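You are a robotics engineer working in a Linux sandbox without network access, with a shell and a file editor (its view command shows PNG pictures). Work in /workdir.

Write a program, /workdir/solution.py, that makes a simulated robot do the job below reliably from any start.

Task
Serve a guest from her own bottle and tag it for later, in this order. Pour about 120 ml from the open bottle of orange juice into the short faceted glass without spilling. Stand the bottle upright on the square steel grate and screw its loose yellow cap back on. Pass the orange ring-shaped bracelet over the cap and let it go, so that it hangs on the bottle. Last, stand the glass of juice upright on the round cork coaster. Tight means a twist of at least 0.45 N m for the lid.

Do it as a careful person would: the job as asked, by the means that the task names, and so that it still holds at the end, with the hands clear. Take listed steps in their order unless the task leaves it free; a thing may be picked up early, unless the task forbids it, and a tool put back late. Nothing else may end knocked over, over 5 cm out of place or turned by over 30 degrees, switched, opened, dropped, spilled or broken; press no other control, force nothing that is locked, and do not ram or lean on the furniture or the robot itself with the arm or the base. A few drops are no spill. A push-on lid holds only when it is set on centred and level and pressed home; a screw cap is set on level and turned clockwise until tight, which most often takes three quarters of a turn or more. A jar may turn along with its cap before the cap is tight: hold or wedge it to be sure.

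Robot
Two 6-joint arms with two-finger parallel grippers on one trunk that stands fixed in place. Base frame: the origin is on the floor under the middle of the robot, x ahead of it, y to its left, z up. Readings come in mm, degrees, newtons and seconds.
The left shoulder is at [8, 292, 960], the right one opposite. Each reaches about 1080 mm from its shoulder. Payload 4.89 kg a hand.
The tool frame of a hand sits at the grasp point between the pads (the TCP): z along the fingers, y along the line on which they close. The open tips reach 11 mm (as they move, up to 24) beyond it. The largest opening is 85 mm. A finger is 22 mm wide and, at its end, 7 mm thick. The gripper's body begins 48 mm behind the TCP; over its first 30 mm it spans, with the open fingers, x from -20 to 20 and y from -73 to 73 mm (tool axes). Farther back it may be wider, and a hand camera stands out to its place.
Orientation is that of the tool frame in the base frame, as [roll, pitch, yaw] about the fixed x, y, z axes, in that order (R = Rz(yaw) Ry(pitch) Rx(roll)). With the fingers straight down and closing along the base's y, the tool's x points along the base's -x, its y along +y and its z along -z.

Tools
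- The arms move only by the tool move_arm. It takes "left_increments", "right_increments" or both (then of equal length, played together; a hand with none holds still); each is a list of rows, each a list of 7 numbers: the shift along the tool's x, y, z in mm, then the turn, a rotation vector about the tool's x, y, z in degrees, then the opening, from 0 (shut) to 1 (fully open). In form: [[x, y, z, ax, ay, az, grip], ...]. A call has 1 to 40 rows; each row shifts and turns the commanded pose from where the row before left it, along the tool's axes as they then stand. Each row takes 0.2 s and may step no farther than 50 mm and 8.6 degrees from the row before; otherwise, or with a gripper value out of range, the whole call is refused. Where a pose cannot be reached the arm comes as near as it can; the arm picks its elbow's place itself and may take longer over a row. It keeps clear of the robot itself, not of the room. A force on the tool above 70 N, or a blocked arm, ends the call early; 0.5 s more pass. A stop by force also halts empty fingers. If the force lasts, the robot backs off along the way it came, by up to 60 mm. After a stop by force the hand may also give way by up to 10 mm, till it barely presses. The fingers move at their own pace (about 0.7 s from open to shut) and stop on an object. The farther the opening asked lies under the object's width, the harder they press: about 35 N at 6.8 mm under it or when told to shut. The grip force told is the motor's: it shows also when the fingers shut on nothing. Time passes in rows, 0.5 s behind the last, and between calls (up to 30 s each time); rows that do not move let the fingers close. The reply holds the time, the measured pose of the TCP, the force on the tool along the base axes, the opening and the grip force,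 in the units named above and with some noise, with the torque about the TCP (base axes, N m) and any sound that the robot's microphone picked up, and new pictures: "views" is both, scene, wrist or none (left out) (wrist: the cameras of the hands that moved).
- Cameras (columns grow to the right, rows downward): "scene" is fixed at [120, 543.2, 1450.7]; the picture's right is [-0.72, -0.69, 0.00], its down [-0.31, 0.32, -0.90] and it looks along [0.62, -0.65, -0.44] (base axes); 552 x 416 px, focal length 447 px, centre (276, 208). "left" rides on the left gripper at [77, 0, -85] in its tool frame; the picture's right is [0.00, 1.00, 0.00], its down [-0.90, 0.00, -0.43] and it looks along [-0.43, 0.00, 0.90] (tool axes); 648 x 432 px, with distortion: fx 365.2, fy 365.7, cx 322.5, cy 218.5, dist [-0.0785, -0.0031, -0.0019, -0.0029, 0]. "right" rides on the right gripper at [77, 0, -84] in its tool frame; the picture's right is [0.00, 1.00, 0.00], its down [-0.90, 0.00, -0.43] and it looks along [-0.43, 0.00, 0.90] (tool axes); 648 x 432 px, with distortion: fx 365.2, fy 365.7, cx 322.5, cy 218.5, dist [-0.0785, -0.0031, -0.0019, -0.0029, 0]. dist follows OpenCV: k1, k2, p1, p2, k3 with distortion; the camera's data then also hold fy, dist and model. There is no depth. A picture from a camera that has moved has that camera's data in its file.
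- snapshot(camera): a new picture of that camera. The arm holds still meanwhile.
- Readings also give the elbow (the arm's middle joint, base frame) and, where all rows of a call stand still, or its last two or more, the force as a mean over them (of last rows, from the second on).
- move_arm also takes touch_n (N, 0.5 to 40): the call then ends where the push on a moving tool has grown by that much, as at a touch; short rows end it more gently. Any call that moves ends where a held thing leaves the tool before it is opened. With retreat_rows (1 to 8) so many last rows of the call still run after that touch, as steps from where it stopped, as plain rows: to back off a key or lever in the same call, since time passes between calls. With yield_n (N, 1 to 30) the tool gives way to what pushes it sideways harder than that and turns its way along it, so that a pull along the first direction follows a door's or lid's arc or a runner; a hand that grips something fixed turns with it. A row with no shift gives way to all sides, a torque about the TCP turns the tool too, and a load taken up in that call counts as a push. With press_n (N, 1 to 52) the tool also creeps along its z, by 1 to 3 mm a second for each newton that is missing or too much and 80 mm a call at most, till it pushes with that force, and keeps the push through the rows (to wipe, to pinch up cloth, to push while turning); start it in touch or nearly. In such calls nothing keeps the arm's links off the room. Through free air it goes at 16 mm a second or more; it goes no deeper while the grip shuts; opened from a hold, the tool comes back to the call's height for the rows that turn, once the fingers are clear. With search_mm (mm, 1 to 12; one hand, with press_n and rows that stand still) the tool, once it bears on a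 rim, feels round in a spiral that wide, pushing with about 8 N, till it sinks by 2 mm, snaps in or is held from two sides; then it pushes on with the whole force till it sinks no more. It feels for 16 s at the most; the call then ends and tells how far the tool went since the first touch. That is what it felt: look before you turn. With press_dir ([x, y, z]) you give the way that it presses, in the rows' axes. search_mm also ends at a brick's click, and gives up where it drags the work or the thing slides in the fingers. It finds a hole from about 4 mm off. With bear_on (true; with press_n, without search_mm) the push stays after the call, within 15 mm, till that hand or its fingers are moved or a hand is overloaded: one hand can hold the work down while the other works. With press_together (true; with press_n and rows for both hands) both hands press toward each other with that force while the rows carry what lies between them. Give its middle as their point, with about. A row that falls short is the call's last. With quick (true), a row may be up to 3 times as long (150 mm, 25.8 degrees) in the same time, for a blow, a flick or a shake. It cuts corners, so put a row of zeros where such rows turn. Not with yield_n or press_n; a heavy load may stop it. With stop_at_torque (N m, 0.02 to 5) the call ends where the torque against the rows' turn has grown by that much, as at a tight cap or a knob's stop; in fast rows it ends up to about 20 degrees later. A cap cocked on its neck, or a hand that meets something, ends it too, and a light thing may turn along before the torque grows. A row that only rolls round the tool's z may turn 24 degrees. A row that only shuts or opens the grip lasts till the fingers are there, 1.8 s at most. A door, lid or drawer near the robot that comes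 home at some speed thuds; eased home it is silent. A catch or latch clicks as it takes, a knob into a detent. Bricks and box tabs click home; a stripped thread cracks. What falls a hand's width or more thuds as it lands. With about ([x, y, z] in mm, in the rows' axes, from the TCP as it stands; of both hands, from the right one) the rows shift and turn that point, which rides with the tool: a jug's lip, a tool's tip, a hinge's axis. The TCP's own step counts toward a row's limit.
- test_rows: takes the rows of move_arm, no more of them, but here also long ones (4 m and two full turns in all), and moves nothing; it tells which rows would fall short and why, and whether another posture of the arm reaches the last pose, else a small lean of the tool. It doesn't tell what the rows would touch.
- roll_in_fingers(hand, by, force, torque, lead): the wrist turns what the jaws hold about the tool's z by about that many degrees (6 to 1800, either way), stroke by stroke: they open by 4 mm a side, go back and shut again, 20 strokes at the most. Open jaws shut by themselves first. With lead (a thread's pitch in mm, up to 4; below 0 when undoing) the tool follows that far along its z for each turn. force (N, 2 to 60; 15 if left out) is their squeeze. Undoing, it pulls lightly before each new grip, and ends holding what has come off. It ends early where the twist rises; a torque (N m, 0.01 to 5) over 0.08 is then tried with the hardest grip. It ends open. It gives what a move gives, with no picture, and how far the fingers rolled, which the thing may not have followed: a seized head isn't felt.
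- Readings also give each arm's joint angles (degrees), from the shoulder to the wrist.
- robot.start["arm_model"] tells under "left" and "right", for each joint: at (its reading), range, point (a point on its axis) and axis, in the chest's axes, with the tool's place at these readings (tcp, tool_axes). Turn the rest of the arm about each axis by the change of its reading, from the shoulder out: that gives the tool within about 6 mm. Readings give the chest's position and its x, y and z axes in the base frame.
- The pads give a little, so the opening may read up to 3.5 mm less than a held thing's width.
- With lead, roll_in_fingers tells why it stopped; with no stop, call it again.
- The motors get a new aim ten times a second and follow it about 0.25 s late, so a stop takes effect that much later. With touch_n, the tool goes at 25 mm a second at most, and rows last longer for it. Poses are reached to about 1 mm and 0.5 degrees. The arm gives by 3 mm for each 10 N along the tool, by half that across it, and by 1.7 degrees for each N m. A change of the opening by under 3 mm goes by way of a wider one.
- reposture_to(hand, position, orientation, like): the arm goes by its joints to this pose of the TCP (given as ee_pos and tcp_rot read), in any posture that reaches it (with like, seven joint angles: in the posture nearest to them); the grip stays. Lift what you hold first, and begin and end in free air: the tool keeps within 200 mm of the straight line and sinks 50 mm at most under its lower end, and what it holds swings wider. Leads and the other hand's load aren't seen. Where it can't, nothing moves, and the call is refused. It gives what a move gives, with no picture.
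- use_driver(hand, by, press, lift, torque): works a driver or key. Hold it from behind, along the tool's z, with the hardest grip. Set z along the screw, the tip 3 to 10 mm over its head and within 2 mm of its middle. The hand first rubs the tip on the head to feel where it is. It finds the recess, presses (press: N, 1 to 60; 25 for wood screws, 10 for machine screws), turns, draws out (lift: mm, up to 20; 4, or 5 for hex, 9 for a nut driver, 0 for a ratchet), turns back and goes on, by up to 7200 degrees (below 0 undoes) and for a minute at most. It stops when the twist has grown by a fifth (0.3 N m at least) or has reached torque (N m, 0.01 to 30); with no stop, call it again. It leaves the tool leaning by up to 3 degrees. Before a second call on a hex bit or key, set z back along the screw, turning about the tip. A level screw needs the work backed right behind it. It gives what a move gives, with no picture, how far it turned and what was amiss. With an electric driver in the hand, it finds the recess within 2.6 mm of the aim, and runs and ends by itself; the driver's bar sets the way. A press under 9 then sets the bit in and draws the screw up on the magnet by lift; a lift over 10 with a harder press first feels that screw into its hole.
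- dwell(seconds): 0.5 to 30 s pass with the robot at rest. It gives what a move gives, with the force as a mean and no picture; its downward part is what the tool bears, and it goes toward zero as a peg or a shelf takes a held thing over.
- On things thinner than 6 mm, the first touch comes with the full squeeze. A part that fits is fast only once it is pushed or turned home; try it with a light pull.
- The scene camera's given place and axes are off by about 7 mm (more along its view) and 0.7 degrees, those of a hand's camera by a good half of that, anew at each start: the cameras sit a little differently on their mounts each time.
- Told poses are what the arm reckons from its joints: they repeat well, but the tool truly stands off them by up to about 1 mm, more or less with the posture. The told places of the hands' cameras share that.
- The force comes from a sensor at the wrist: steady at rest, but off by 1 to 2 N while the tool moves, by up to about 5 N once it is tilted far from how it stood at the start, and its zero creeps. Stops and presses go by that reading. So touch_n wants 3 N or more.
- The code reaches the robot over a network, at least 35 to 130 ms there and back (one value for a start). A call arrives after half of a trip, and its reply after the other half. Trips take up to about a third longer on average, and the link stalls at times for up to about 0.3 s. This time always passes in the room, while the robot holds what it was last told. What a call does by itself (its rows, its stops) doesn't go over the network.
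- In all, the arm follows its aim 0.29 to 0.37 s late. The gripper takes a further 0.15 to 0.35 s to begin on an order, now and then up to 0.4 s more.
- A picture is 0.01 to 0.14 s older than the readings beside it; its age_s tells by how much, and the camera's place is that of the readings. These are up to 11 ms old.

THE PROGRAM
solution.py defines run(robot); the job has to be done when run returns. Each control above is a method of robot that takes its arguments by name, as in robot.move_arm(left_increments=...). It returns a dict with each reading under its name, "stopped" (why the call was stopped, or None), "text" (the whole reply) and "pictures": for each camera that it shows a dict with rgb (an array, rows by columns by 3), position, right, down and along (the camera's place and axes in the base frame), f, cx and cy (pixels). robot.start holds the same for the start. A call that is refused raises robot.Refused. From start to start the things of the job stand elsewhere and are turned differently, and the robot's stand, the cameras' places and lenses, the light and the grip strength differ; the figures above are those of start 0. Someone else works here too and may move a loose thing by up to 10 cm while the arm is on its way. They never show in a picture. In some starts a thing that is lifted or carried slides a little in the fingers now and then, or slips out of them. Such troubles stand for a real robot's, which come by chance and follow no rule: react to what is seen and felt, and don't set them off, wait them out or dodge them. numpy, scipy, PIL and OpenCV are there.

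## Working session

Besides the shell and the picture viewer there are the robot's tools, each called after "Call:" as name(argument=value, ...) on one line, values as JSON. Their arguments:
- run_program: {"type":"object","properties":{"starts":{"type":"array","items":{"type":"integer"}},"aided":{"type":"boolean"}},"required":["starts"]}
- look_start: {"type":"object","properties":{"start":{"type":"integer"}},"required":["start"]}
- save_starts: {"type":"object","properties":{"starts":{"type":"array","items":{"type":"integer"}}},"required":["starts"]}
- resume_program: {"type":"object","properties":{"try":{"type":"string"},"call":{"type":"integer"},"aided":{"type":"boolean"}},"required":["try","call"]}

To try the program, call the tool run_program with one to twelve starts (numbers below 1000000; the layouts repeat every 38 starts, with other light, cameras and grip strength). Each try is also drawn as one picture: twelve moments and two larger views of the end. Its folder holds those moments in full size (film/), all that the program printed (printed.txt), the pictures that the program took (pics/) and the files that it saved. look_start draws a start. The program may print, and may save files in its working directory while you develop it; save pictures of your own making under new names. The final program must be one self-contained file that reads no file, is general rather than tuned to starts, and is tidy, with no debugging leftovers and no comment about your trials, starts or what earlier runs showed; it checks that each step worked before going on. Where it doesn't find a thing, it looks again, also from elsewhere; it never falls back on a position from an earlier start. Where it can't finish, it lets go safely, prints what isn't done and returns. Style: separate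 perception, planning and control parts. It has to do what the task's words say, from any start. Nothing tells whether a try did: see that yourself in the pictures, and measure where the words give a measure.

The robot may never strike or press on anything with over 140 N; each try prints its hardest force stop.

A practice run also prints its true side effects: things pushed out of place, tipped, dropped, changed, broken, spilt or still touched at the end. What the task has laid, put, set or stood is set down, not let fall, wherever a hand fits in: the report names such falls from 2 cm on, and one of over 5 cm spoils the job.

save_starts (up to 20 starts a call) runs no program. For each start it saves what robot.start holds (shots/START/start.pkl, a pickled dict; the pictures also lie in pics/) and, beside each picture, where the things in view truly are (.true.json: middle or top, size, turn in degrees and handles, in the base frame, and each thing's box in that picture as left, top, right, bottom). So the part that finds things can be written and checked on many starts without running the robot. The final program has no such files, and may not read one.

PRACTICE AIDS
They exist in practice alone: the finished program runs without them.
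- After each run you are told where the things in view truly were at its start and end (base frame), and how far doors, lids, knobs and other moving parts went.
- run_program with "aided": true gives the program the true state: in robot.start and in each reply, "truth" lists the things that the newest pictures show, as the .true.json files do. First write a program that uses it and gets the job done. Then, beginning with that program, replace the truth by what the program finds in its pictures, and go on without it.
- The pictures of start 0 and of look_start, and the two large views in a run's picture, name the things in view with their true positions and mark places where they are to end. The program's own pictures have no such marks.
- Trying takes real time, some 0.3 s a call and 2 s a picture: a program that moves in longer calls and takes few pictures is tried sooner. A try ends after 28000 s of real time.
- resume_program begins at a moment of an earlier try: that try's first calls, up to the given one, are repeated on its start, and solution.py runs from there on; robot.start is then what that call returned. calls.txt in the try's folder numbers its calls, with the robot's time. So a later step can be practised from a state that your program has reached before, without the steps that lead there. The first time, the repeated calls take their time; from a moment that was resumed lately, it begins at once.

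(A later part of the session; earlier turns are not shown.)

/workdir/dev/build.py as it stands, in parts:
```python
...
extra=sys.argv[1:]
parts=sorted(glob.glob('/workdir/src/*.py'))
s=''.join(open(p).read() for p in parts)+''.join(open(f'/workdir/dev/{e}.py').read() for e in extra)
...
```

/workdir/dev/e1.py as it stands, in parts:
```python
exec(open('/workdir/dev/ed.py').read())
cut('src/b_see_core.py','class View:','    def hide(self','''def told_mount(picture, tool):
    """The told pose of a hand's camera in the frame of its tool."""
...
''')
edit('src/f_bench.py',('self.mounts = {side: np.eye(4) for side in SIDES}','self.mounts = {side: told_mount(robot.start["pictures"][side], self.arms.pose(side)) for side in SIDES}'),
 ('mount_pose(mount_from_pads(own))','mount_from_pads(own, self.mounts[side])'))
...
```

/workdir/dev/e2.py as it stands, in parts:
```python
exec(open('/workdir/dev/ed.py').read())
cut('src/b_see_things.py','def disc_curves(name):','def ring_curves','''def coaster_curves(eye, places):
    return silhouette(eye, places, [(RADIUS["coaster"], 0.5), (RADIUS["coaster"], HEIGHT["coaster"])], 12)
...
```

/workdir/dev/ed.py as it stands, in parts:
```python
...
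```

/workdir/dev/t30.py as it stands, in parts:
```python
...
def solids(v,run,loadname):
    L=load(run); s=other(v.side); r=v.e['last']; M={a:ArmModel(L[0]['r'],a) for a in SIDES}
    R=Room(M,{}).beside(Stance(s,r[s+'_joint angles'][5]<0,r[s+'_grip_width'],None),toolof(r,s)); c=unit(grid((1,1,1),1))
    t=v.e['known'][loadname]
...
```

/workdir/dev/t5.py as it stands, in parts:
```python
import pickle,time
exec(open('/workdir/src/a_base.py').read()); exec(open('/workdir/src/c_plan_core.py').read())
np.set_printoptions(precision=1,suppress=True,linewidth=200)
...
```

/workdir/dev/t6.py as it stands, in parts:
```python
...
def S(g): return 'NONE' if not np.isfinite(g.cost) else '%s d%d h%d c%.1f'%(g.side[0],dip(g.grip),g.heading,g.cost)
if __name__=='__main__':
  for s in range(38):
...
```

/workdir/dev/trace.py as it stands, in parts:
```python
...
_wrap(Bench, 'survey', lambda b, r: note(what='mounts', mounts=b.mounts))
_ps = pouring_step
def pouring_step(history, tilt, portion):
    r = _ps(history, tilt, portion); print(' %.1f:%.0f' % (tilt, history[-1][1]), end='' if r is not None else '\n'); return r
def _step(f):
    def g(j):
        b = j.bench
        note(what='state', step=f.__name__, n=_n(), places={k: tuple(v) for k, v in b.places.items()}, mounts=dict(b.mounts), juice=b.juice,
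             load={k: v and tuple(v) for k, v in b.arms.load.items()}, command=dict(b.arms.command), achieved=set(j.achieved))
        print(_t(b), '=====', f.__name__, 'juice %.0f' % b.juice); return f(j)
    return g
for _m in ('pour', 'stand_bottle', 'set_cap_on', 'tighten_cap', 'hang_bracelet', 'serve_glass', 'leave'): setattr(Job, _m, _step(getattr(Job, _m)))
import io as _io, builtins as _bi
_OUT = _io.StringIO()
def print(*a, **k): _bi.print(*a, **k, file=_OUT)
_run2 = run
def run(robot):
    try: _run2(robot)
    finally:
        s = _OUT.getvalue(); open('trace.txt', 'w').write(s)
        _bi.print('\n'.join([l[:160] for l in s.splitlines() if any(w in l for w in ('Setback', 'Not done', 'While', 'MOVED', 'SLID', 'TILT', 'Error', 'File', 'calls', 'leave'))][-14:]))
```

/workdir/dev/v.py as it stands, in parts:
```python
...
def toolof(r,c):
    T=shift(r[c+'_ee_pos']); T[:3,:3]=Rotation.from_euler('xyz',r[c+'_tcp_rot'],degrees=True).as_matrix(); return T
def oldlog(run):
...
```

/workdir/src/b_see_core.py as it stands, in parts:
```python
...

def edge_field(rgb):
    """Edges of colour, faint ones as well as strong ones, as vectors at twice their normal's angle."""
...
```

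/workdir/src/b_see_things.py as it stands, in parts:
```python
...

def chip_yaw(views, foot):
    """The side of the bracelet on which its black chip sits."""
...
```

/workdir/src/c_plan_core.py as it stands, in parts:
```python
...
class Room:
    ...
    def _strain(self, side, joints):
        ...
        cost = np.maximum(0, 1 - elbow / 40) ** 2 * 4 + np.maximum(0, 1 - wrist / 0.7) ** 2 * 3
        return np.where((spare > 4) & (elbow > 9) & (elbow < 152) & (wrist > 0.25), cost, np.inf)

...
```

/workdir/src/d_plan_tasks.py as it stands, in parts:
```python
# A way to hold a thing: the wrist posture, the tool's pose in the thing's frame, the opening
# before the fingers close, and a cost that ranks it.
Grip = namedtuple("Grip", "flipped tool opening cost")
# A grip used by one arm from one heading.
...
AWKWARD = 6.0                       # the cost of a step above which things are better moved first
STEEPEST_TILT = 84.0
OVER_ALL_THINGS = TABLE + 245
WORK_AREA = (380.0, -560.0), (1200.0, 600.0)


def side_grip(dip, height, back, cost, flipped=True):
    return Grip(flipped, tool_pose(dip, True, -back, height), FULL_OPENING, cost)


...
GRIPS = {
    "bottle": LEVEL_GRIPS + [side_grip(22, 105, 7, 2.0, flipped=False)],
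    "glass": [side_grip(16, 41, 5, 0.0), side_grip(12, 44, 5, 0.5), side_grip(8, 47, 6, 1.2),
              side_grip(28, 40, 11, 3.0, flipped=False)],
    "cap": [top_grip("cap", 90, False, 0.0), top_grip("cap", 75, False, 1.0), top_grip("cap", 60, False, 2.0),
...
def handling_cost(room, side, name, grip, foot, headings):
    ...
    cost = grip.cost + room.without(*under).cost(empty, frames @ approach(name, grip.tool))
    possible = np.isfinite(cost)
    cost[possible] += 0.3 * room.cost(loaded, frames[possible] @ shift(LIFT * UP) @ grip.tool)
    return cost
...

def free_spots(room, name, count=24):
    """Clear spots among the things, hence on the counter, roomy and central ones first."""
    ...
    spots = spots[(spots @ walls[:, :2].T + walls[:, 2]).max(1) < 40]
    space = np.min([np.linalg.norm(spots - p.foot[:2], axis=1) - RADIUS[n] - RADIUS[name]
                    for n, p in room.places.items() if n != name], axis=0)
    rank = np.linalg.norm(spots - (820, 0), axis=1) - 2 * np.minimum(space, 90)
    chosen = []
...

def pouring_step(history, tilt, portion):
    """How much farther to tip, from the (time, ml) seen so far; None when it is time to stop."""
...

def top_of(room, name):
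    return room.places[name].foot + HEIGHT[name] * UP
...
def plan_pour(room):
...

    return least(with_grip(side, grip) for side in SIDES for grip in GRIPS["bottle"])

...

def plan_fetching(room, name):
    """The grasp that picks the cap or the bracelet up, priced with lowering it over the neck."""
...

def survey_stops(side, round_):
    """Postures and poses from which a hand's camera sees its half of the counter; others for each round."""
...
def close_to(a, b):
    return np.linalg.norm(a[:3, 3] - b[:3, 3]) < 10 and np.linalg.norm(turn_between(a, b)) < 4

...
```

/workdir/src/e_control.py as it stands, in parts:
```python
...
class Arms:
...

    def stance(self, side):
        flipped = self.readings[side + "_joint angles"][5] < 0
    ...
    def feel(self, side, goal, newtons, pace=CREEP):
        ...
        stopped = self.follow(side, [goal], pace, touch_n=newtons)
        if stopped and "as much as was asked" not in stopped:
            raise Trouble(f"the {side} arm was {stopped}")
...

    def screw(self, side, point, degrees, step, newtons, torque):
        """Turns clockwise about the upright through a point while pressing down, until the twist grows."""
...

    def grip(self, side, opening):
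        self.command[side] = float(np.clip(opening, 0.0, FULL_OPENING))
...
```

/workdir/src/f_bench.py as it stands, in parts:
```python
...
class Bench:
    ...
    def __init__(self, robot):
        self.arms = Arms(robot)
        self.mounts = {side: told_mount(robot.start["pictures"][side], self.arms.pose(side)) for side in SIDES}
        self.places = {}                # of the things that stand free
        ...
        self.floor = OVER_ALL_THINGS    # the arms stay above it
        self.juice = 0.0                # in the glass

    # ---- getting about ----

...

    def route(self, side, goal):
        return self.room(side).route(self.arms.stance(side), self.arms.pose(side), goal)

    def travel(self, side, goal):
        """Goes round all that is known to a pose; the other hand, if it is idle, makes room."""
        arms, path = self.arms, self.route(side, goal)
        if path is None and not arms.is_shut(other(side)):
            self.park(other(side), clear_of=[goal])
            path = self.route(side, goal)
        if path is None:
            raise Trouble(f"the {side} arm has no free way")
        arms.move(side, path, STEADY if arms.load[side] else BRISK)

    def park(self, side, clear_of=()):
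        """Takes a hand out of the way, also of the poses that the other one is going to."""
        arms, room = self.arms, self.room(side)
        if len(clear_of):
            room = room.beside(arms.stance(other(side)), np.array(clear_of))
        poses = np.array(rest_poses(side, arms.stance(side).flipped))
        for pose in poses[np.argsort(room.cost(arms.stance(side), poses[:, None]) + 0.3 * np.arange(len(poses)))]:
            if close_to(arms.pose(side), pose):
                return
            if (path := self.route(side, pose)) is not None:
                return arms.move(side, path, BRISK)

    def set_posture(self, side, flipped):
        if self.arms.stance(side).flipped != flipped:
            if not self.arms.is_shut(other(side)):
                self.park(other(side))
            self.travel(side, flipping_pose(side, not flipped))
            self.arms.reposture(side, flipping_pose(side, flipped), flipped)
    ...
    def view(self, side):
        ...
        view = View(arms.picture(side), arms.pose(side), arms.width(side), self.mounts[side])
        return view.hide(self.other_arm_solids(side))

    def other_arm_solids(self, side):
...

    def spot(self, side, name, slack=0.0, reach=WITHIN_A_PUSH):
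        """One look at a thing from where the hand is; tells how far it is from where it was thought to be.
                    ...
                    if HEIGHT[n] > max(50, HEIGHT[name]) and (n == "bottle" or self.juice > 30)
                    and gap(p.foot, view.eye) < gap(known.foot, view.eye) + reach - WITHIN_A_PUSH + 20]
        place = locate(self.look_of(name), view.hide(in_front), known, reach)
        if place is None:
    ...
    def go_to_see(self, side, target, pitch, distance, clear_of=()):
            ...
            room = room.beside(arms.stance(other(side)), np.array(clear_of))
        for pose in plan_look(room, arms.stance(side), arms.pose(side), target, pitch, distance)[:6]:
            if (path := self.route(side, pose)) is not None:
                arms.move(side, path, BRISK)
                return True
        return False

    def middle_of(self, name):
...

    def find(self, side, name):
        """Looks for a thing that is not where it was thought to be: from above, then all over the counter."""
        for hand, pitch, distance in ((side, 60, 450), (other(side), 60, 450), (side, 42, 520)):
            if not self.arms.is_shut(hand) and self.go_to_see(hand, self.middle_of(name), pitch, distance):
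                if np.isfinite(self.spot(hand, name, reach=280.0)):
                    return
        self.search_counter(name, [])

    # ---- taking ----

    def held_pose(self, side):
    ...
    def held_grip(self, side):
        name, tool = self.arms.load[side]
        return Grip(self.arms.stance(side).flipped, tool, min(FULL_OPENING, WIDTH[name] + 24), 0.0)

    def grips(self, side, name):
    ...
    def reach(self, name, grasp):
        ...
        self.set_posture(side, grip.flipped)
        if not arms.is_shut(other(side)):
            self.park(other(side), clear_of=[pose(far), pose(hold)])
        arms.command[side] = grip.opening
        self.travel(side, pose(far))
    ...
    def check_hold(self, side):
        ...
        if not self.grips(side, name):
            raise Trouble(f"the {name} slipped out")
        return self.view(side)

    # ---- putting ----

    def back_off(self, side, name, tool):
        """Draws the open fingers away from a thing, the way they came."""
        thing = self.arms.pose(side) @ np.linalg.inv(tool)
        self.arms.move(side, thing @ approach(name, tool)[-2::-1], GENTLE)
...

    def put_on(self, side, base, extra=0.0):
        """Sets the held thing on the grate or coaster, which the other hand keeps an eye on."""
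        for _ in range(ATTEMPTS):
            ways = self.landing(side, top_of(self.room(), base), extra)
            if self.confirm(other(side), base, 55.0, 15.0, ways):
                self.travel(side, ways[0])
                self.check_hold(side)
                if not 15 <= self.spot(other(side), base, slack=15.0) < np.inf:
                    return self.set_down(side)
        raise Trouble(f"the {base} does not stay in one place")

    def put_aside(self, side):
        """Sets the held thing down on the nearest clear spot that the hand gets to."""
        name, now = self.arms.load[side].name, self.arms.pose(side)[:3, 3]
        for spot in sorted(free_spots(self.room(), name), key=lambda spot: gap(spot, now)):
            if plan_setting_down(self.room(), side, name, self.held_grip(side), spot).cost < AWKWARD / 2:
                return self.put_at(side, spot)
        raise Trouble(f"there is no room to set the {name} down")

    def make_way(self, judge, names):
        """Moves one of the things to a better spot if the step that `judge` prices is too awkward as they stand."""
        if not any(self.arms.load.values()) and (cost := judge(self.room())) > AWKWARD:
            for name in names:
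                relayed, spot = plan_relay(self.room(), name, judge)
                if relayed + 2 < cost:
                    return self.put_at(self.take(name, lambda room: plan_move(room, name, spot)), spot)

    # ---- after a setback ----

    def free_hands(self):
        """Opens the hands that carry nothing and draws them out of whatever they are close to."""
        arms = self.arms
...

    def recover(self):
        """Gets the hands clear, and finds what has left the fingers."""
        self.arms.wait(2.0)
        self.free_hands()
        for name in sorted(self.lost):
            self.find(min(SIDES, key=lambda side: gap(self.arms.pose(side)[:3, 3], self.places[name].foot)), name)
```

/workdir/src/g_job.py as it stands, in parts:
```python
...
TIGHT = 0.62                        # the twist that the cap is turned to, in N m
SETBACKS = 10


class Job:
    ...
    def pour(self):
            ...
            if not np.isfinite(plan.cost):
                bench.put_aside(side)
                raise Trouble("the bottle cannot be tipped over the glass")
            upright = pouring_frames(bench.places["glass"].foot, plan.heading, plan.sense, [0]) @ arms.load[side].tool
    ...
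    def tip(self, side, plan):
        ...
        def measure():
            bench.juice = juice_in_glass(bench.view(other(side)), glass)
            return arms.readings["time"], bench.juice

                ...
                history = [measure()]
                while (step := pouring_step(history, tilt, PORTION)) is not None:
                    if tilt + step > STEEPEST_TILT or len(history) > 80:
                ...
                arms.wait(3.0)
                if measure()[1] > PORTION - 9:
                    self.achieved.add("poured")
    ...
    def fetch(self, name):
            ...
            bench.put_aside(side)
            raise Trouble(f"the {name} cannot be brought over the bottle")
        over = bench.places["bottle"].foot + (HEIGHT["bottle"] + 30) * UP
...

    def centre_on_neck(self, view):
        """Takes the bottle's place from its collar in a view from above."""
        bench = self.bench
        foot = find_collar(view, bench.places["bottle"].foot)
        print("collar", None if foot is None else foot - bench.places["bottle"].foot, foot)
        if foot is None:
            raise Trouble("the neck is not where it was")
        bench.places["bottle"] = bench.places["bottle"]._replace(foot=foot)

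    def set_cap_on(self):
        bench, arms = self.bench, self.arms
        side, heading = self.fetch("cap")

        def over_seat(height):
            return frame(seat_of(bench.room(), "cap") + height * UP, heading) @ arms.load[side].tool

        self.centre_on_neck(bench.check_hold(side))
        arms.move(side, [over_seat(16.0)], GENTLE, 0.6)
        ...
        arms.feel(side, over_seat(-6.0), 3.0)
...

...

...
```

```bash
cd /workdir && cat > dev/e3.py <<'E'
exec(open('/workdir/dev/ed.py').read())
# perception
edit('src/b_see_core.py',('def edge_field(rgb):','''def fine_detail(rgb):
    grey = np.log(rgb.mean(2) + 10)
    return smooth(grey, 1.0) - smooth(grey, 4.0)


def edge_field(rgb):'''))
edit('src/b_see_things.py',('def chip_yaw(views, foot):','''def looks_the_same(before, after, name, foot):
    """Whether two views from one pose show the same round a flat thing, as far as both of them see it."""
    points = foot + np.insert(grid((2.0, 2.0), int(0.45 * RADIUS[name]) + 4), 2, HEIGHT[name], axis=1)
    a, b = (view.sample(fine_detail, points) for view in (before, after))
    seen = np.isfinite(a + b)
    return seen.mean() < 0.15 or np.corrcoef(a[seen], b[seen])[0, 1] > 0.45


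def chip_yaw(views, foot):'''))
# planning
edit('src/c_plan_core.py',('''        return np.where((spare > 4)''','''        cost += np.maximum(0, 1 - (limits[5, 1] - np.abs(joints[..., 5])) / 16) ** 2 * 2
        return np.where((spare > 3)'''))
edit('src/d_plan_tasks.py',
('''# before the fingers close, and a cost that ranks it.
Grip = namedtuple("Grip", "flipped tool opening cost")''','''# before the fingers close, a cost that ranks it, and the sign that the wrist's roll has to keep
# where it is close to its limit and the thing must not be rolled over.
Grip = namedtuple("Grip", "flipped tool opening cost roll", defaults=(0,))'''),
('''def side_grip(dip, height, back, cost, flipped=True):
    return Grip(flipped, tool_pose(dip, True, -back, height), FULL_OPENING, cost)
''','''def side_grip(dip, height, back, cost, roll=0):
    return Grip(roll == 0, tool_pose(dip, True, -back, height), FULL_OPENING, cost, roll)
'''),
('[side_grip(22, 105, 7, 2.0, flipped=False)]','[side_grip(22, 105, 7, 2.0, roll) for roll in (-1, 1)]'),
('side_grip(28, 40, 11, 3.0, flipped=False)]','side_grip(28, 40, 11, 3.0, -1), side_grip(28, 40, 11, 3.0, 1)]'),
('''    possible = np.isfinite(cost)
    cost[possible] += 0.3''','''    if grip.roll:
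        cost[room.models[side].solve(frames[:, 0] @ grip.tool, grip.flipped)[0][:, 5] * grip.roll < 0] = np.inf
    possible = np.isfinite(cost)
    cost[possible] += 0.3'''),
('''def free_spots(room, name, count=24):''','''def elbow_room(room, name, spots):
    """How far a thing at each of the spots would be from the nearest other one."""
    return np.min([np.linalg.norm(spots[..., :2] - p.foot[:2], axis=-1) - RADIUS[n] - RADIUS[name]
                   for n, p in room.places.items() if n != name], axis=0)


def free_spots(room, name, count=24):'''),
('''    space = np.min([np.linalg.norm(spots - p.foot[:2], axis=1) - RADIUS[n] - RADIUS[name]
                    for n, p in room.places.items() if n != name], axis=0)
''','''    space = elbow_room(room, name, spots)
'''),
('''    return least(with_grip(side, grip) for side in SIDES for grip in GRIPS["bottle"])''','''    return least(with_grip(side, grip) for side in SIDES for grip in LEVEL_GRIPS)'''),
('''def plan_fetching(room, name):''','''def next_peck(misses):
    """Where, from the neck's supposed middle, the cap most likely goes on after it has caught at the misses."""
    spots = grid((0.25, 0.25), 14)
    odds = np.exp(-0.5 * ((spots / (1.3, 0.8)) ** 2).sum(1))
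    for miss in misses:
        odds[np.linalg.norm(spots - miss, axis=1) < CAP_PLAY] *= 0.1
    return spots[((cdist(spots, spots) < CAP_PLAY) @ odds).argmax()]


def plan_fetching(room, name):'''),
('STEEPEST_TILT = 84.0\n','STEEPEST_TILT = 84.0\nCAP_PLAY = 0.9                      # how far off the neck\'s middle the cap still goes on\n'),
('''def survey_stops(side, round_):''','''def plan_standing_off(room, stance, now):
    """Poses, best first, that take a held thing out of the way of a look at what is under it."""
    poses = shift(190 * direction(np.arange(0.0, 360.0, 30.0)) + 50 * UP) @ now
    costs = room.cost(stance, poses[:, None])
    return poses[np.argsort(costs)[:np.isfinite(costs).sum()]]


def survey_stops(side, round_):'''),
)
cut('src/d_plan_tasks.py','def pouring_step(','def top_of(','''def pouring_step(history, portion):
    """How much farther to tip, from the (time, tilt, ml) seen so far; None when it is time to stop."""
    times, tilts, amounts = np.array(history[-4:]).T
    flow = max(0.0, np.polyfit(times, amounts, 1)[0]) if len(times) > 1 else 0.0
    missing = portion - amounts[-2:].mean() - 1.5 * flow
    if missing < 2:
        return None
    if amounts[-1] < 3:
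        return 3.0 if tilts[-1] < 68 else 1.0
    if missing > 35:
        return 0.5 if flow < 6.0 else 0.0
    return 0.4 if flow < 3.0 and np.ptp(tilts[-3:]) == 0 else 0.0


''')
# control
cut('src/e_control.py','    def screw(self','    def grip(self','''    def screw(self, side, point, degrees, until=None):
        """Turns clockwise about the upright through a point; tells whether the twist stopped it.

        With a twist to go on `until`, it presses down as well, to follow the thread.
        """
        tool, count = self.pose(side), math.ceil(degrees / 5.0)
        up, about = tool[:3, :3].T @ UP, tool[:3, :3].T @ (point - tool[:3, 3])
        row = [0.0, 0.0, 0.0, *(-up * degrees / count).tolist(), self.command[side] / FULL_OPENING]
        options = dict(press_n=8.0, press_dir=(-up).tolist(), stop_at_torque=until) if until else {}
        return bool(self._call("move_arm", **{side + "_increments": [row] * count}, about=about.tolist(), **options))

''')
edit('src/e_control.py',('''    def stance(self, side):''','''    def roll(self, side):
        return self.readings[side + "_joint angles"][6]

    def stance(self, side):'''))
# bench
edit('src/f_bench.py',
('''        self.juice = 0.0                # in the glass
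''','''        self.juice = 0.0                # in the glass
        self.latest = {}                # each hand's last view
'''),
('''        return view.hide(self.other_arm_solids(side))
''','''        self.latest[side] = view.hide(self.other_arm_solids(side))
        return view
'''),
('def spot(self, side, name, slack=0.0, reach=WITHIN_A_PUSH):','def spot(self, side, name, slack=0.0):'),
(' + reach - WITHIN_A_PUSH + 20]',' + 20]'),
('view.hide(in_front), known, reach)','view.without(in_front), known, WITHIN_A_PUSH)'),
('''        return Grip(self.arms.stance(side).flipped, tool, min(FULL_OPENING, WIDTH[name] + 24), 0.0)
''','''        flipped = self.arms.stance(side).flipped
        roll = np.sign(self.arms.roll(side)) if name in VESSELS and not flipped else 0
        return Grip(flipped, tool, min(FULL_OPENING, WIDTH[name] + 24), 0.0, roll)
'''),
)
cut('src/f_bench.py','    def find(self, side, name):','    # ---- taking ----','''    def find(self, side, name):
        """Looks for a thing that is not where it was thought to be: from above, then all over the counter."""
        views = []
        for hand, pitch, distance in ((side, 60, 430), (other(side), 60, 430), (side, 42, 470)):
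            if len(views) < 2 and not self.arms.is_shut(hand):
                if self.go_to_see(hand, self.middle_of(name), pitch, distance):
                    views.append(self.view(hand))
        self.search_counter(name, views)

''')
cut('src/f_bench.py','    def put_on(self, side, base','    def make_way(','''    def put_on(self, side, base, extra=0.0):
        """Sets the held thing on the grate or coaster, which the other hand keeps an eye on."""
        watcher, doubted = other(side), False
        for _ in range(ATTEMPTS):
            if gap(self.held_pose(side)[:3, 3], self.places[base].foot) < RADIUS[base] + 20:
                self.go_to_any(side, plan_standing_off(self.room(side), self.arms.stance(side), self.arms.pose(side)))
            ways = self.landing(side, top_of(self.room(), base), extra)
            if not self.confirm(watcher, base, 55.0, 15.0, ways):
                doubted = False
                continue
            before = self.latest[watcher]
            self.travel(side, ways[0])
            self.check_hold(side)
            if doubted or looks_the_same(before, self.view(watcher), base, self.places[base].foot):
                return self.set_down(side)
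            doubted = True
        raise Trouble(f"the {base} does not stay in one place")

    def put_aside(self, side):
        """Sets the held thing down on the nearest clear spot that the hand gets to."""
        name, room = self.arms.load[side].name, self.room()
        below = np.append(self.held_pose(side)[:2, 3], TABLE)
        spots = sorted(free_spots(room, name), key=lambda spot: gap(spot, below))
        if spots and gap(spots[0], below) < 90 and elbow_room(room, name, below) > 20:
            spots.insert(0, below)
        for spot in spots:
            if plan_setting_down(room, side, name, self.held_grip(side), spot).cost < AWKWARD / 2:
                return self.put_at(side, spot)
        raise Trouble(f"there is no room to set the {name} down")

''')
edit('src/f_bench.py',
('''        for pose in plan_look(room, arms.stance(side), arms.pose(side), target, pitch, distance)[:6]:
            if (path := self.route(side, pose)) is not None:
                arms.move(side, path, BRISK)
                return True
        return False
''','''        return self.go_to_any(side, plan_look(room, arms.stance(side), arms.pose(side), target, pitch, distance)[:6])
'''),
('''        arms, path = self.arms, self.route(side, goal)
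        if path is None and not arms.is_shut(other(side)):
            self.park(other(side), clear_of=[goal])
            path = self.route(side, goal)
        if path is None:
            raise Trouble(f"the {side} arm has no free way")
        arms.move(side, path, STEADY if arms.load[side] else BRISK)
''','''        if not self.go_to_any(side, [goal]):
            self.park(other(side), clear_of=[goal])
            if not self.go_to_any(side, [goal]):
                raise Trouble(f"the {side} arm has no free way")
'''),
('''    def route(self, side, goal):
        return self.room(side).route(self.arms.stance(side), self.arms.pose(side), goal)
''','''    def go_to_any(self, side, goals):
        """Goes round all that is known to the first of the poses that it can get to; tells whether it did."""
        arms = self.arms
        for goal in goals:
            if close_to(arms.pose(side), goal):
                return True
            if (path := self.room(side).route(arms.stance(side), arms.pose(side), goal)) is not None:
                arms.move(side, path, STEADY if arms.load[side] else BRISK)
                return True
        return False
'''),
('"""Goes round all that is known to a pose; the other hand, if it is idle, makes room."""','"""Goes to a pose; if need be, the other hand makes room."""'),
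('''        """Takes a hand out of the way, also of the poses that the other one is going to."""
        arms, room = self.arms, self.room(side)
''','''        """Takes a hand, if it is idle, out of the way, also of the poses that the other one is going to."""
        arms, room = self.arms, self.room(side)
        if arms.is_shut(side):
            return
'''),
('''        for pose in poses[np.argsort(room.cost(arms.stance(side), poses[:, None]) + 0.3 * np.arange(len(poses)))]:
            if close_to(arms.pose(side), pose):
                return
            if (path := self.route(side, pose)) is not None:
                return arms.move(side, path, BRISK)
''','''        costs = room.cost(arms.stance(side), poses[:, None]) + 0.3 * np.arange(len(poses))
        self.go_to_any(side, poses[np.argsort(costs)])
'''),
('''            if not self.arms.is_shut(other(side)):
                self.park(other(side))
''','''            self.park(other(side))
'''),
('''        if not arms.is_shut(other(side)):
            self.park(other(side), clear_of=[pose(far), pose(hold)])
''','''        self.park(other(side), clear_of=[pose(far), pose(hold)])
'''),
('''        """Gets the hands clear, and finds what has left the fingers."""
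        self.arms.wait(2.0)
        self.free_hands()
''','''        """Empties the hands and gets them clear, and finds what has left the fingers."""
        self.arms.wait(2.0)
        self.free_hands()
        for side in SIDES:
            if self.arms.load[side]:
                self.put_aside(side)
'''),
('''        if not any(self.arms.load.values()) and (cost''','''        if (cost'''),
)
edit('src/d_plan_tasks.py',('return np.linalg.norm(a[:3, 3] - b[:3, 3]) < 10 and np.linalg.norm(turn_between(a, b)) < 4','return np.linalg.norm(a[:3, 3] - b[:3, 3]) < 3 and np.linalg.norm(turn_between(a, b)) < 2'))
# job
edit('src/g_job.py',
('return arms.readings["time"], bench.juice','return arms.readings["time"], tilt, bench.juice'),
('pouring_step(history, tilt, PORTION)','pouring_step(history, PORTION)'),
('measure()[1] > PORTION - 9','measure()[2] > PORTION - 9'),
('''                bench.put_aside(side)
                raise Trouble("the bottle cannot''','''                raise Trouble("the bottle cannot'''),
('''            bench.put_aside(side)
            raise Trouble(f"the {name} cannot''','''            raise Trouble(f"the {name} cannot'''),
)
cut('src/g_job.py','    def centre_on_neck(self','    def serve_glass(self','''    def centre_on_neck(self, view):
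        """Takes the open bottle's place from its collar in a view from above."""
        bottle = self.bench.places["bottle"]
        foot = find_collar(view, bottle.foot)
        if foot is None:
            self.bench.lost.add("bottle")
            raise Trouble("the neck is not where it was")
        self.bench.places["bottle"] = bottle._replace(foot=foot)

    def centre_on_cap(self, view, height):
        """Takes the capped bottle's place from its cap, at that height over the seat; tells how far off it was."""
        bottle = self.bench.places["bottle"]
        cap = locate("cap", view, Place(seat_of(self.bench.room(), "cap") + height * UP, 0.0), 15.0)
        if cap is None:
            self.bench.lost.add("bottle")
            raise Trouble("the cap is not to be seen on the bottle")
        self.bench.places["bottle"] = bottle._replace(foot=np.append(cap.foot[:2], bottle.foot[2]))
        return gap(cap.foot, bottle.foot)

    def set_cap_on(self):
        """Lowers the cap over the neck, trying a little to one side whenever it catches on the rim."""
        bench, arms = self.bench, self.arms
        side, heading = self.fetch("cap")

        def seat():
            return frame(seat_of(bench.room(), "cap"), heading)

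        def over_seat(spot, height):
            return seat() @ shift((*spot, height)) @ arms.load[side].tool

        self.centre_on_neck(bench.check_hold(side))
        arms.move(side, [over_seat((0, 0), 15.0)], GENTLE)
        self.centre_on_neck(bench.check_hold(side))
        misses = []
        while len(misses) < PECKS:
            spot = next_peck(misses)
            arms.move(side, [over_seat(spot, 13.0)], PROBE)
            if not arms.feel(side, over_seat(spot, -7.0), 3.0):
                raise Trouble("the cap did not meet the neck")
            *spot, height = (np.linalg.inv(seat()) @ bench.held_pose(side))[:3, 3]
            if height < 3.5:
                bench.release(side)
                self.achieved.add("cap")
                self.centre_on_cap(bench.view(side), 0.0)
                return
            misses.append(spot)
        arms.move(side, [over_seat((0, 0), 40.0)], GENTLE)
        raise Trouble("the cap does not go on")

    def tighten_cap(self):
        """One hand holds the bottle while the other turns the cap."""
        bench, arms = self.bench, self.arms
        bench.make_way(lambda room: plan_tightening(room).cost, ("glass", "ring"))
        holder = plan_tightening(bench.room()).side
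        if holder is None:
            raise Trouble("there is no room to hold the bottle and turn its cap")
        side = other(holder)
        bench.set_posture(side, False)
        _, hold = bench.seize("bottle", lambda room: plan_holding(room, holder))
        bottle = arms.pose(holder) @ np.linalg.inv(hold)
        bench.places["bottle"] = Place(ground_under(bench.room(), bottle[:3, 3]), bearing(bottle[:3, 0]))
        screw = plan_turning(bench.room(side), side)
        if not np.isfinite(screw.cost):
            raise Trouble("there is no room to turn the cap")

        def over_seat(height):
            return frame(seat_of(bench.room(), "cap") + height * UP, screw.first) @ screw.grip.tool

        arms.command[side] = screw.grip.opening
        bench.travel(side, over_seat(35.0))
        self.centre_on_cap(bench.view(side), 0.0)
        if arms.feel(side, over_seat(0.0), 8.0, PROBE):
            raise Trouble("the fingers met the cap")
        self.turn_cap(screw)
        self.achieved.add("tight")
        arms.grip(side, screw.grip.opening)
        bench.back_off(side, "cap", screw.grip.tool)
        arms.grip(holder, FULL_OPENING)
        bench.back_off(holder, "bottle", hold)
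        self.centre_on_cap(bench.view(side), -THREAD_DEPTH)

    def turn_cap(self, screw):
        """Turns the cap clockwise, stroke by stroke: briskly while it runs free, then in small steps until tight."""
        arms, side, tool = self.arms, screw.side, screw.grip.tool
        seat, twists = seat_of(self.bench.room(), "cap"), []

        def cap():
            return arms.pose(side) @ np.linalg.inv(tool)

        for _ in range(math.ceil(800 / (screw.first - screw.last))):
            idle = arms.twist(side, seat)
            arms.grip(side, 0.0)
            for _ in range(60):
                if not self.bench.grips(side, "cap") or cap()[2, 3] < seat[2] - THREAD_DEPTH - 5:
                    raise Trouble("the cap is not between the fingers")
                if not 5 < (left := (bearing(cap()[:3, 0]) - screw.last) % 360) < 340:
                    break
                if not twists or len(twists) > 4 and max(twists[-3:]) < 0.12:
                    twists = [0.0] if arms.screw(side, cap()[:3, 3], min(left, 190.0), until=0.2) else []
                    continue
                arms.screw(side, cap()[:3, 3], 4.0)
                twists.append(arms.twist(side, seat) - idle)
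                if twists[-1] > TIGHT or len(twists) > 5 and min(twists[-5:]) > JUST_TIGHT:
                    return
            arms.grip(side, WIDTH["cap"] + 12)
            foot = np.append(seat[:2], cap()[2, 3])
            arms.move(side, frame(foot, np.linspace(screw.last, screw.first, 12)) @ tool, BRISK, 1.0)
        raise Trouble("the cap does not get tight")

    def hang_bracelet(self):
        """Lowers the bracelet over the cap until it meets the bottle's shoulder, and lets it go."""
        bench, arms = self.bench, self.arms
        side, heading = self.fetch("ring")

        def over_seat(height):
            return frame(seat_of(bench.room(), "ring") + height * UP, heading) @ arms.load[side].tool

        self.centre_on_cap(bench.check_hold(side), -THREAD_DEPTH)
        arms.move(side, [over_seat(HEIGHT["bottle"] - SEAT["ring"] + 10)], GENTLE, 1.0)
        if not arms.feel(side, over_seat(15.0), 4.0, PROBE):
            arms.feel(side, over_seat(0.0), 3.0)
        if bench.held_pose(side)[2, 3] > seat_of(bench.room(), "ring")[2] + 18:
            arms.move(side, [over_seat(90.0)], GENTLE)
            raise Trouble("the bracelet caught on the cap")
        bench.release(side)
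        self.achieved.add("ring")
        bench.view(side)

''')
edit('src/g_job.py',('SETBACKS = 10\n','''JUST_TIGHT = 0.5                    # enough if the fingers slip on the cap before that
THREAD_DEPTH = 2.8                  # how far the cap sinks as it is screwed on
PECKS = 9
SETBACKS = 10
'''))
edit('src/f_bench.py',('''            raise Trouble(f"the {name} slipped out")
        return self.view(side)
''','''            raise Trouble(f"the {name} slipped out")
        view, thing = self.view(side), self.held_pose(side)
        if name == "cap":
            seen, score = refine("cap", [view], Place(thing[:3, 3], 0.0))
            ahead = (seen.foot - thing[:3, 3]) @ thing[:3, 0]
            self.arms.load[side] = Load(name, shift((-ahead, 0, 0)) @ self.arms.load[side].tool)
        return view
'''))
E
python dev/e3.py && python dev/build.py
```

```text
2051 lines
```

```bash
cd /workdir && cat > dev/e4.py <<'E'
exec(open('/workdir/dev/ed.py').read())
cut('src/f_bench.py','    def recover(self):',None,'''    def recover(self):
        """Gets the hands clear, finds what has gone astray, and sets down what is still held."""
        self.arms.wait(2.0)
        self.free_hands()
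        for name in sorted(self.lost):
            self.find(min(SIDES, key=lambda side: gap(self.arms.pose(side)[:3, 3], self.places[name].foot)), name)
        for side in SIDES:
            if self.arms.load[side]:
                self.put_aside(side)
''')
edit('src/g_job.py',('''        _, hold = bench.seize("bottle", lambda room: plan_holding(room, holder))
''','''        _, hold = bench.seize("bottle", lambda room: plan_holding(room, holder)
                              if self.stands_on("bottle", "grate") else NO_GRASP)
'''))
E
python dev/e4.py; cat > dev/fake.py <<'E'
"""Kinematic stand-in for the robot, with perception replaced by the truth: checks planning and the job's logic."""
import sys,glob,pickle,json,time,traceback
for f in sorted(glob.glob('/workdir/src/*.py')): exec(compile(open(f).read(),f,'exec'))
np.set_printoptions(precision=1,suppress=True,linewidth=200)
import warnings; warnings.simplefilter('ignore')
LAY=pickle.load(open('/workdir/dev/layouts.pkl','rb'))
class Refused(Exception): pass
class Fake:
    Refused=Refused
    def __init__(s,k,seed=0,push=0,drop=0):
        s.start=pickle.load(open(f'/workdir/shots/{k}/start.pkl','rb')); s.r={a:b for a,b in s.start.items() if a!='pictures'}
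        s.M={a:ArmModel(s.start,a) for a in SIDES}; s.rng=np.random.default_rng(seed*100+k)
        s.T={n:frame(np.array(p[0]),p[1]) for n,p in LAY[k].items()}; s.pose={}; s.flip={a:False for a in SIDES}; s.w={a:85. for a in SIDES}
        for a in SIDES:
            P=shift(s.r[a+'_ee_pos']); P[:3,:3]=Rotation.from_euler('xyz',s.r[a+'_tcp_rot'],degrees=True).as_matrix(); s.pose[a]=P
        s.held={a:None for a in SIDES}; s.t=0; s.on=set(); s.angle=0; s.ml=0; s.push=push; s.drop=drop; s.events=[]; s.calls=0; s.upside=False
    def places(s): return {n:Place(T[:3,3].copy(),bearing(T[:3,0])) for n,T in s.T.items() if n not in s.on and all(not h or h[0]!=n for h in s.held.values())}
    def reply(s,stopped=None):
        s.calls+=1
        for a in SIDES:
            P=s.pose[a]; j=s.M[a].solve(P[None],s.flip[a])[0][0]
            s.r.update({a+'_ee_pos':P[:3,3].tolist(),a+'_tcp_rot':Rotation.from_matrix(P[:3,:3]).as_euler('xyz',degrees=True).tolist(),a+'_grip_width':s.w[a],a+'_joint angles':[*j[:2],0,*j[2:]],
              a+'_torque':[0,0,min(.7,max(0,s.angle-265)*.03) if s.held[a] and s.held[a][0]=='cap' else 0]})
        return {**s.r,'time':s.t,'stopped':stopped}
    def ground(s,n,T):
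        if n in SEAT and 'bottle' in s.places() and gap(T[:3,3],s.T['bottle'][:3,3])<12: return s.T['bottle'][2,3]+SEAT[n]+(4 if n=='ring' else 0)
        return ground_under(Room(s.M,{k:v for k,v in s.places().items() if k!=n}),T[:3,3])[2]
    def move_arm(s,about=None,touch_n=None,stop_at_torque=None,press_n=None,press_dir=None,**kw):
        (key,rows),=kw.items(); a=key.split('_')[0]; assert 1<=len(rows)<=40,len(rows); s.t+=0.8
        for row in rows:
            if np.linalg.norm(row[:3])>50 or np.linalg.norm(row[3:6])>8.6 or not 0<=row[6]<=1: raise Refused(str(row))
            D=shift(row[:3]); D[:3,:3]=Rotation.from_rotvec(row[3:6],degrees=True).as_matrix()
            if about is not None: D=shift(about)@D@shift(-np.array(about))
            P=s.pose[a]@D; j=s.M[a].solve(P[None],s.flip[a])[0][0]; s.t+=0.2
            if not np.isfinite(j).all() or abs(j[5])>175: s.events.append('unreachable'); return s.reply()
            h=s.held[a]; s.pose[a]=P
            if h and h[0]=='cap' and about is not None:
                s.angle+=np.linalg.norm(row[3:6])
                if stop_at_torque and s.angle>272: return s.reply('torque')
            elif h:
                s.T[h[0]]=T=P@h[1]
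                if h[0]=='bottle':
                    for n in s.on: s.T[n]=T@shift(SEAT[n]*UP)
                    s.ml=max(s.ml,s.ml+0.3*(23*(math.degrees(math.acos(min(1,T[2,2])))-73)-s.ml))
                if touch_n and T[2,3]-(HEIGHT[h[0]] if T[2,2]<0 else 0)<s.ground(h[0],T): return s.reply('as much as was asked')
                if s.drop and h[0] in SEAT and T[2,3]>980 and s.rng.random()<0.03:
                    p=T[:3,3]+s.rng.normal(0,50,3); p[2]=900
                    if elbow_room(Room(s.M,s.places()),h[0],p)>5:
                        s.drop-=1; s.T[h[0]]=frame(p,0.); s.held[a]=None; s.w[a]=0; s.events.append('drop '+h[0])
                        if h[0]=='cap' and s.rng.random()<0.6: s.T['cap']=s.T['cap']@shift(15*UP)@spin((1,0,0),180.); s.events.append('upside')
                        return s.reply('the held thing left the tool')
            near={n:p for n,p in s.places().items() if np.linalg.norm(P[:3,3]-p.foot)<260 and n!='grate'}
            if s.push and near and s.rng.random()<0.02:
                n=min(near,key=lambda n:gap(near[n].foot,P[:3,3])); p=near[n].foot+s.rng.uniform(40,100)*direction(s.rng.uniform(0,360))
                if np.linalg.norm(P[:3,3]-near[n].foot)>170 and near[n].foot[2]<901 and p[0]<1080 and elbow_room(Room(s.M,s.places()),n,p)>25 and not (n=='glass' and s.ml):
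                    s.push-=1; s.T[n][:3,3]=p; s.events.append('push '+n)
            c=row[6]*85
            if h and c>s.w[a]:
                s.held[a]=None; n=h[0]
                if not any(s.held[b] and s.held[b][0]==n for b in SIDES) and n not in s.on:
                    T=s.T[n]; g=s.ground(n,T); up=HEIGHT[n]*(T[2,2]<0)
                    if T[2,3]-up-g>8: s.events.append('FALL %s %.0f'%(n,T[2,3]-g))
                    T[2,3]=g+up
                    if g>1000: s.on.add(n)
            if not s.held[a]:
                s.w[a]=c
                for n in WIDTH:
                    q=(np.linalg.inv(s.T[n])@P)[:3,3]
                    if c<WIDTH[n] and np.hypot(*q[:2])<22 and 0<q[2]+(20 if HEIGHT[n]<20 else 0)<HEIGHT[n]+(55 if HEIGHT[n]<20 else -30) and not (n=='ring' and n in s.on):
                        s.held[a]=(n,np.linalg.inv(P)@s.T[n]); s.w[a]=WIDTH[n]
        return s.reply()
    def dwell(s,seconds): s.t+=seconds; return s.reply()
    def snapshot(s,camera): s.t+=0.3; return {'pictures':{camera:s.start['pictures'][camera]}}
    def reposture_to(s,hand,position,orientation,like):
        P=shift(position); P[:3,:3]=Rotation.from_euler('xyz',orientation,degrees=True).as_matrix(); s.pose[hand]=P; s.flip[hand]=like[5]<0; s.t+=4; return s.reply()
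def true(name,z=None):
    name=name.split()[-1]; T=F.T[name]; f=T[:3,3]+F.rng.normal(0,0.4,3)*[1,1,0]
    if z is not None: f[2]=z
    return Place(f,bearing(T[:3,0]))
def locate(name,view,known,reach):
    p=true(name,known.foot[2]); return p if gap(p.foot,known.foot)<reach*1.2 and view.shows(true(name).foot+10*UP) else None
def search(name,views,low,high,height=TABLE): return true(name,height),float(any(v.shows(true(name).foot) for v in views))
def refine(name,views,place): return true(name,place.foot[2]),0.6
def find_collar(view,foot): p=true('bottle').foot; return p if gap(p,foot)<12 else None
def juice_in_glass(view,foot): return F.ml
def looks_the_same(a,b,name,foot): return gap(true(name).foot,foot)<16
def mount_from_pads(views,told): return told
def chip_yaw(views,foot): return true('ring').yaw
exec(open('/workdir/dev/fake_extra.py').read())
if __name__=='__main__':
    seed,push,drop=map(int,sys.argv[1:4]); ks=[int(a) for a in sys.argv[4:]] or range(38); P0=print
    for k in ks:
        F=Fake(k,seed,push,drop); out=[]; print=lambda *a:out.append(' '.join(map(str,a))); t=time.time()
        try: run(F)
        except Exception: out.append(traceback.format_exc()[-700:])
        ok=gap(F.T['bottle'][:3,3],F.T['grate'][:3,3])<10 and gap(F.T['glass'][:3,3],F.T['coaster'][:3,3])<10 and F.on=={'cap','ring'} and F.angle>280
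        P0(k,'ok' if ok else 'FAILED','ml %.0f t %.0f calls %d cpu %.0f'%(F.ml,F.t,F.calls,time.time()-t),F.events[:6] or '',out[:5] or '',flush=True)
E
touch dev/fake_extra.py; python - <<'E'
exec(open('/workdir/dev/t6.py').read().split("if __name__")[0])
L={}
for s in range(38):
    d=pickle.load(open(f'/workdir/shots/{s}/start.pkl','rb')); P=truth(s); P.setdefault('cap',cap(d)); L[s]={k:(v.foot.tolist(),float(v.yaw)) for k,v in P.items()}
pickle.dump(L,open('/workdir/dev/layouts.pkl','wb'))
E
timeout 550 python dev/fake.py 0 0 0 0 1 2 3 7 20 21 23
```

```text
0 ok ml 117 t 295 calls 121 cpu 8  
1 ok ml 117 t 371 calls 158 cpu 11  
2 ok ml 117 t 300 calls 123 cpu 8  
3 ok ml 117 t 306 calls 125 cpu 8  
7 ok ml 117 t 355 calls 141 cpu 9  
20 ok ml 117 t 304 calls 123 cpu 8  
21 ok ml 117 t 341 calls 136 cpu 9  
23 ok ml 117 t 310 calls 124 cpu 9  
```

```bash
cd /workdir && cat > dev/e5.py <<'E'
exec(open('/workdir/dev/ed.py').read())
cut('dev/trace.py','_ps = pouring_step','def _step(f):','''_ps = pouring_step
def pouring_step(history, portion):
    r = _ps(history, portion); print(' %.1f:%.0f' % history[-1][1:], end='' if r is not None else '\\n'); return r
_tip = Job.tip
def _weigh(j, side):
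    j.arms.wait(1.5); j.arms.wait(5.0); return j.arms.force(side)[2]
def _tip2(j, side, plan):
    a = _weigh(j, side); _tip(j, side, plan); b = _weigh(j, side); print('POURED weight %.2f -> %.2f = %.0f g, seen %.0f ml' % (a, b, (b - a) / 9.81 * 1000, j.bench.juice))
Job.tip = _tip2
_np = next_peck
def next_peck(misses):
    r = _np(misses); print('peck aim', r, 'after', np.array(misses[-1:])); return r
_rel = Bench.release
def _rel2(b, side):
    name = b.arms.load[side].name
    if name in SEAT and 'bottle' in b.places:
        P = b.held_pose(side); print(_t(b), 'release', name, 'at', P[:3, :3].T @ (P[:3, 3] - seat_of(b.room(), name)))
    _rel(b, side)
Bench.release = _rel2
def _true(name): return TRUTH[name]['centre'] + [TRUTH[name]['tilt']] if name in TRUTH else ''
_wrap(Job, 'centre_on_neck', lambda j, r, view: print(_t(j.bench), 'collar', _err(j.bench, 'bottle')))
_wrap(Job, 'centre_on_cap', lambda j, r, view, h: print(_t(j.bench), 'cap seen, off %.1f' % r, _err(j.bench, 'bottle'), _true('cap')))
_wrap(Arms, 'screw', lambda a, r, side, point, degrees, until=None: print('  screw %.0f%s tz %.2f z %.1f roll %.0f' % (degrees, ' STOP' if r else '', a.twist(side, point), a.pose(side)[2, 3], a.roll(side)), a.force(side)))
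_lts = looks_the_same
def looks_the_same(*a):
    r = _lts(*a); print('same?', a[2], r, '' if r else 'MOVED?'); return r
''')
edit('dev/trace.py',("'calls', 'leave'))][-14:]","'calls', 'leave', 'POURED'))][-9:]"),("import io as _io","SETBACKS = 3\nimport io as _io"))
E
python dev/e5.py && python dev/build.py spy trace && (timeout 570 python dev/fake.py 0 0 0 | grep -v "ok.*cpu [0-9]*  $"; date)
```

```text
2161 lines
5 ok ml 117 t 331 calls 132 cpu 8 ['unreachable'] ['Setback: the left arm fell short by 21 mm and 0 degrees.']
10 ok ml 117 t 318 calls 128 cpu 7 ['unreachable'] ['Setback: the left arm fell short by 43 mm and 0 degrees.']
13 FAILED ml 0 t 49 calls 20 cpu 2  ['^^^^^^^^^^^^^^^^^^^^^^^\n  File "/workdir/src/f_bench.py", line 144, in go_to_see\n    return self.go_to_any(side, plan_look(room, arms.stance(side), arms.pose(side), target, pitch, distance)[:6])\n                                ~~~~~~~~~^^^^^^^^^^^^^^^^^^^^^^^^^^^^^^^^^^^^^^^^^^^^^^^^^^^^^^^^^^^^^^^^^^^\n  File "/workdir/src/d_plan_tasks.py", line 348, in plan_look\n    blocked = obstruction(room, transform(poses[order], CAMERA_IN_TOOL[None])[:, 0], target)\n  File "/workdir/src/d_plan_tasks.py", line 361, in obstruction\n    clear = (cdist(rays.reshape(-1, 3), balls[:, :3]) - balls[:, 3]).reshape(len(cameras), -1, len(balls))\nValueError: cannot reshape array of size 0 into shape (0,newaxis,192)\n']
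14 ok ml 117 t 300 calls 123 cpu 6 ['unreachable'] ['Setback: the right arm fell short by 43 mm and 0 degrees.']
18 ok ml 117 t 310 calls 130 cpu 6 ['unreachable', 'unreachable', 'unreachable'] 
19 FAILED ml 117 t 288 calls 114 cpu 6  ['^^^^^^^^^^^^^^^^^^^^^^^\n  File "/workdir/src/f_bench.py", line 144, in go_to_see\n    return self.go_to_any(side, plan_look(room, arms.stance(side), arms.pose(side), target, pitch, distance)[:6])\n                                ~~~~~~~~~^^^^^^^^^^^^^^^^^^^^^^^^^^^^^^^^^^^^^^^^^^^^^^^^^^^^^^^^^^^^^^^^^^^\n  File "/workdir/src/d_plan_tasks.py", line 348, in plan_look\n    blocked = obstruction(room, transform(poses[order], CAMERA_IN_TOOL[None])[:, 0], target)\n  File "/workdir/src/d_plan_tasks.py", line 361, in obstruction\n    clear = (cdist(rays.reshape(-1, 3), balls[:, :3]) - balls[:, 3]).reshape(len(cameras), -1, len(balls))\nValueError: cannot reshape array of size 0 into shape (0,newaxis,440)\n']
34 ok ml 117 t 315 calls 132 cpu 8 ['unreachable'] ['Setback: the left arm fell short by 21 mm and 0 degrees.']
37 ok ml 117 t 307 calls 128 cpu 7 ['unreachable', 'unreachable', 'unreachable'] 
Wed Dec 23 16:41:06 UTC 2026
```

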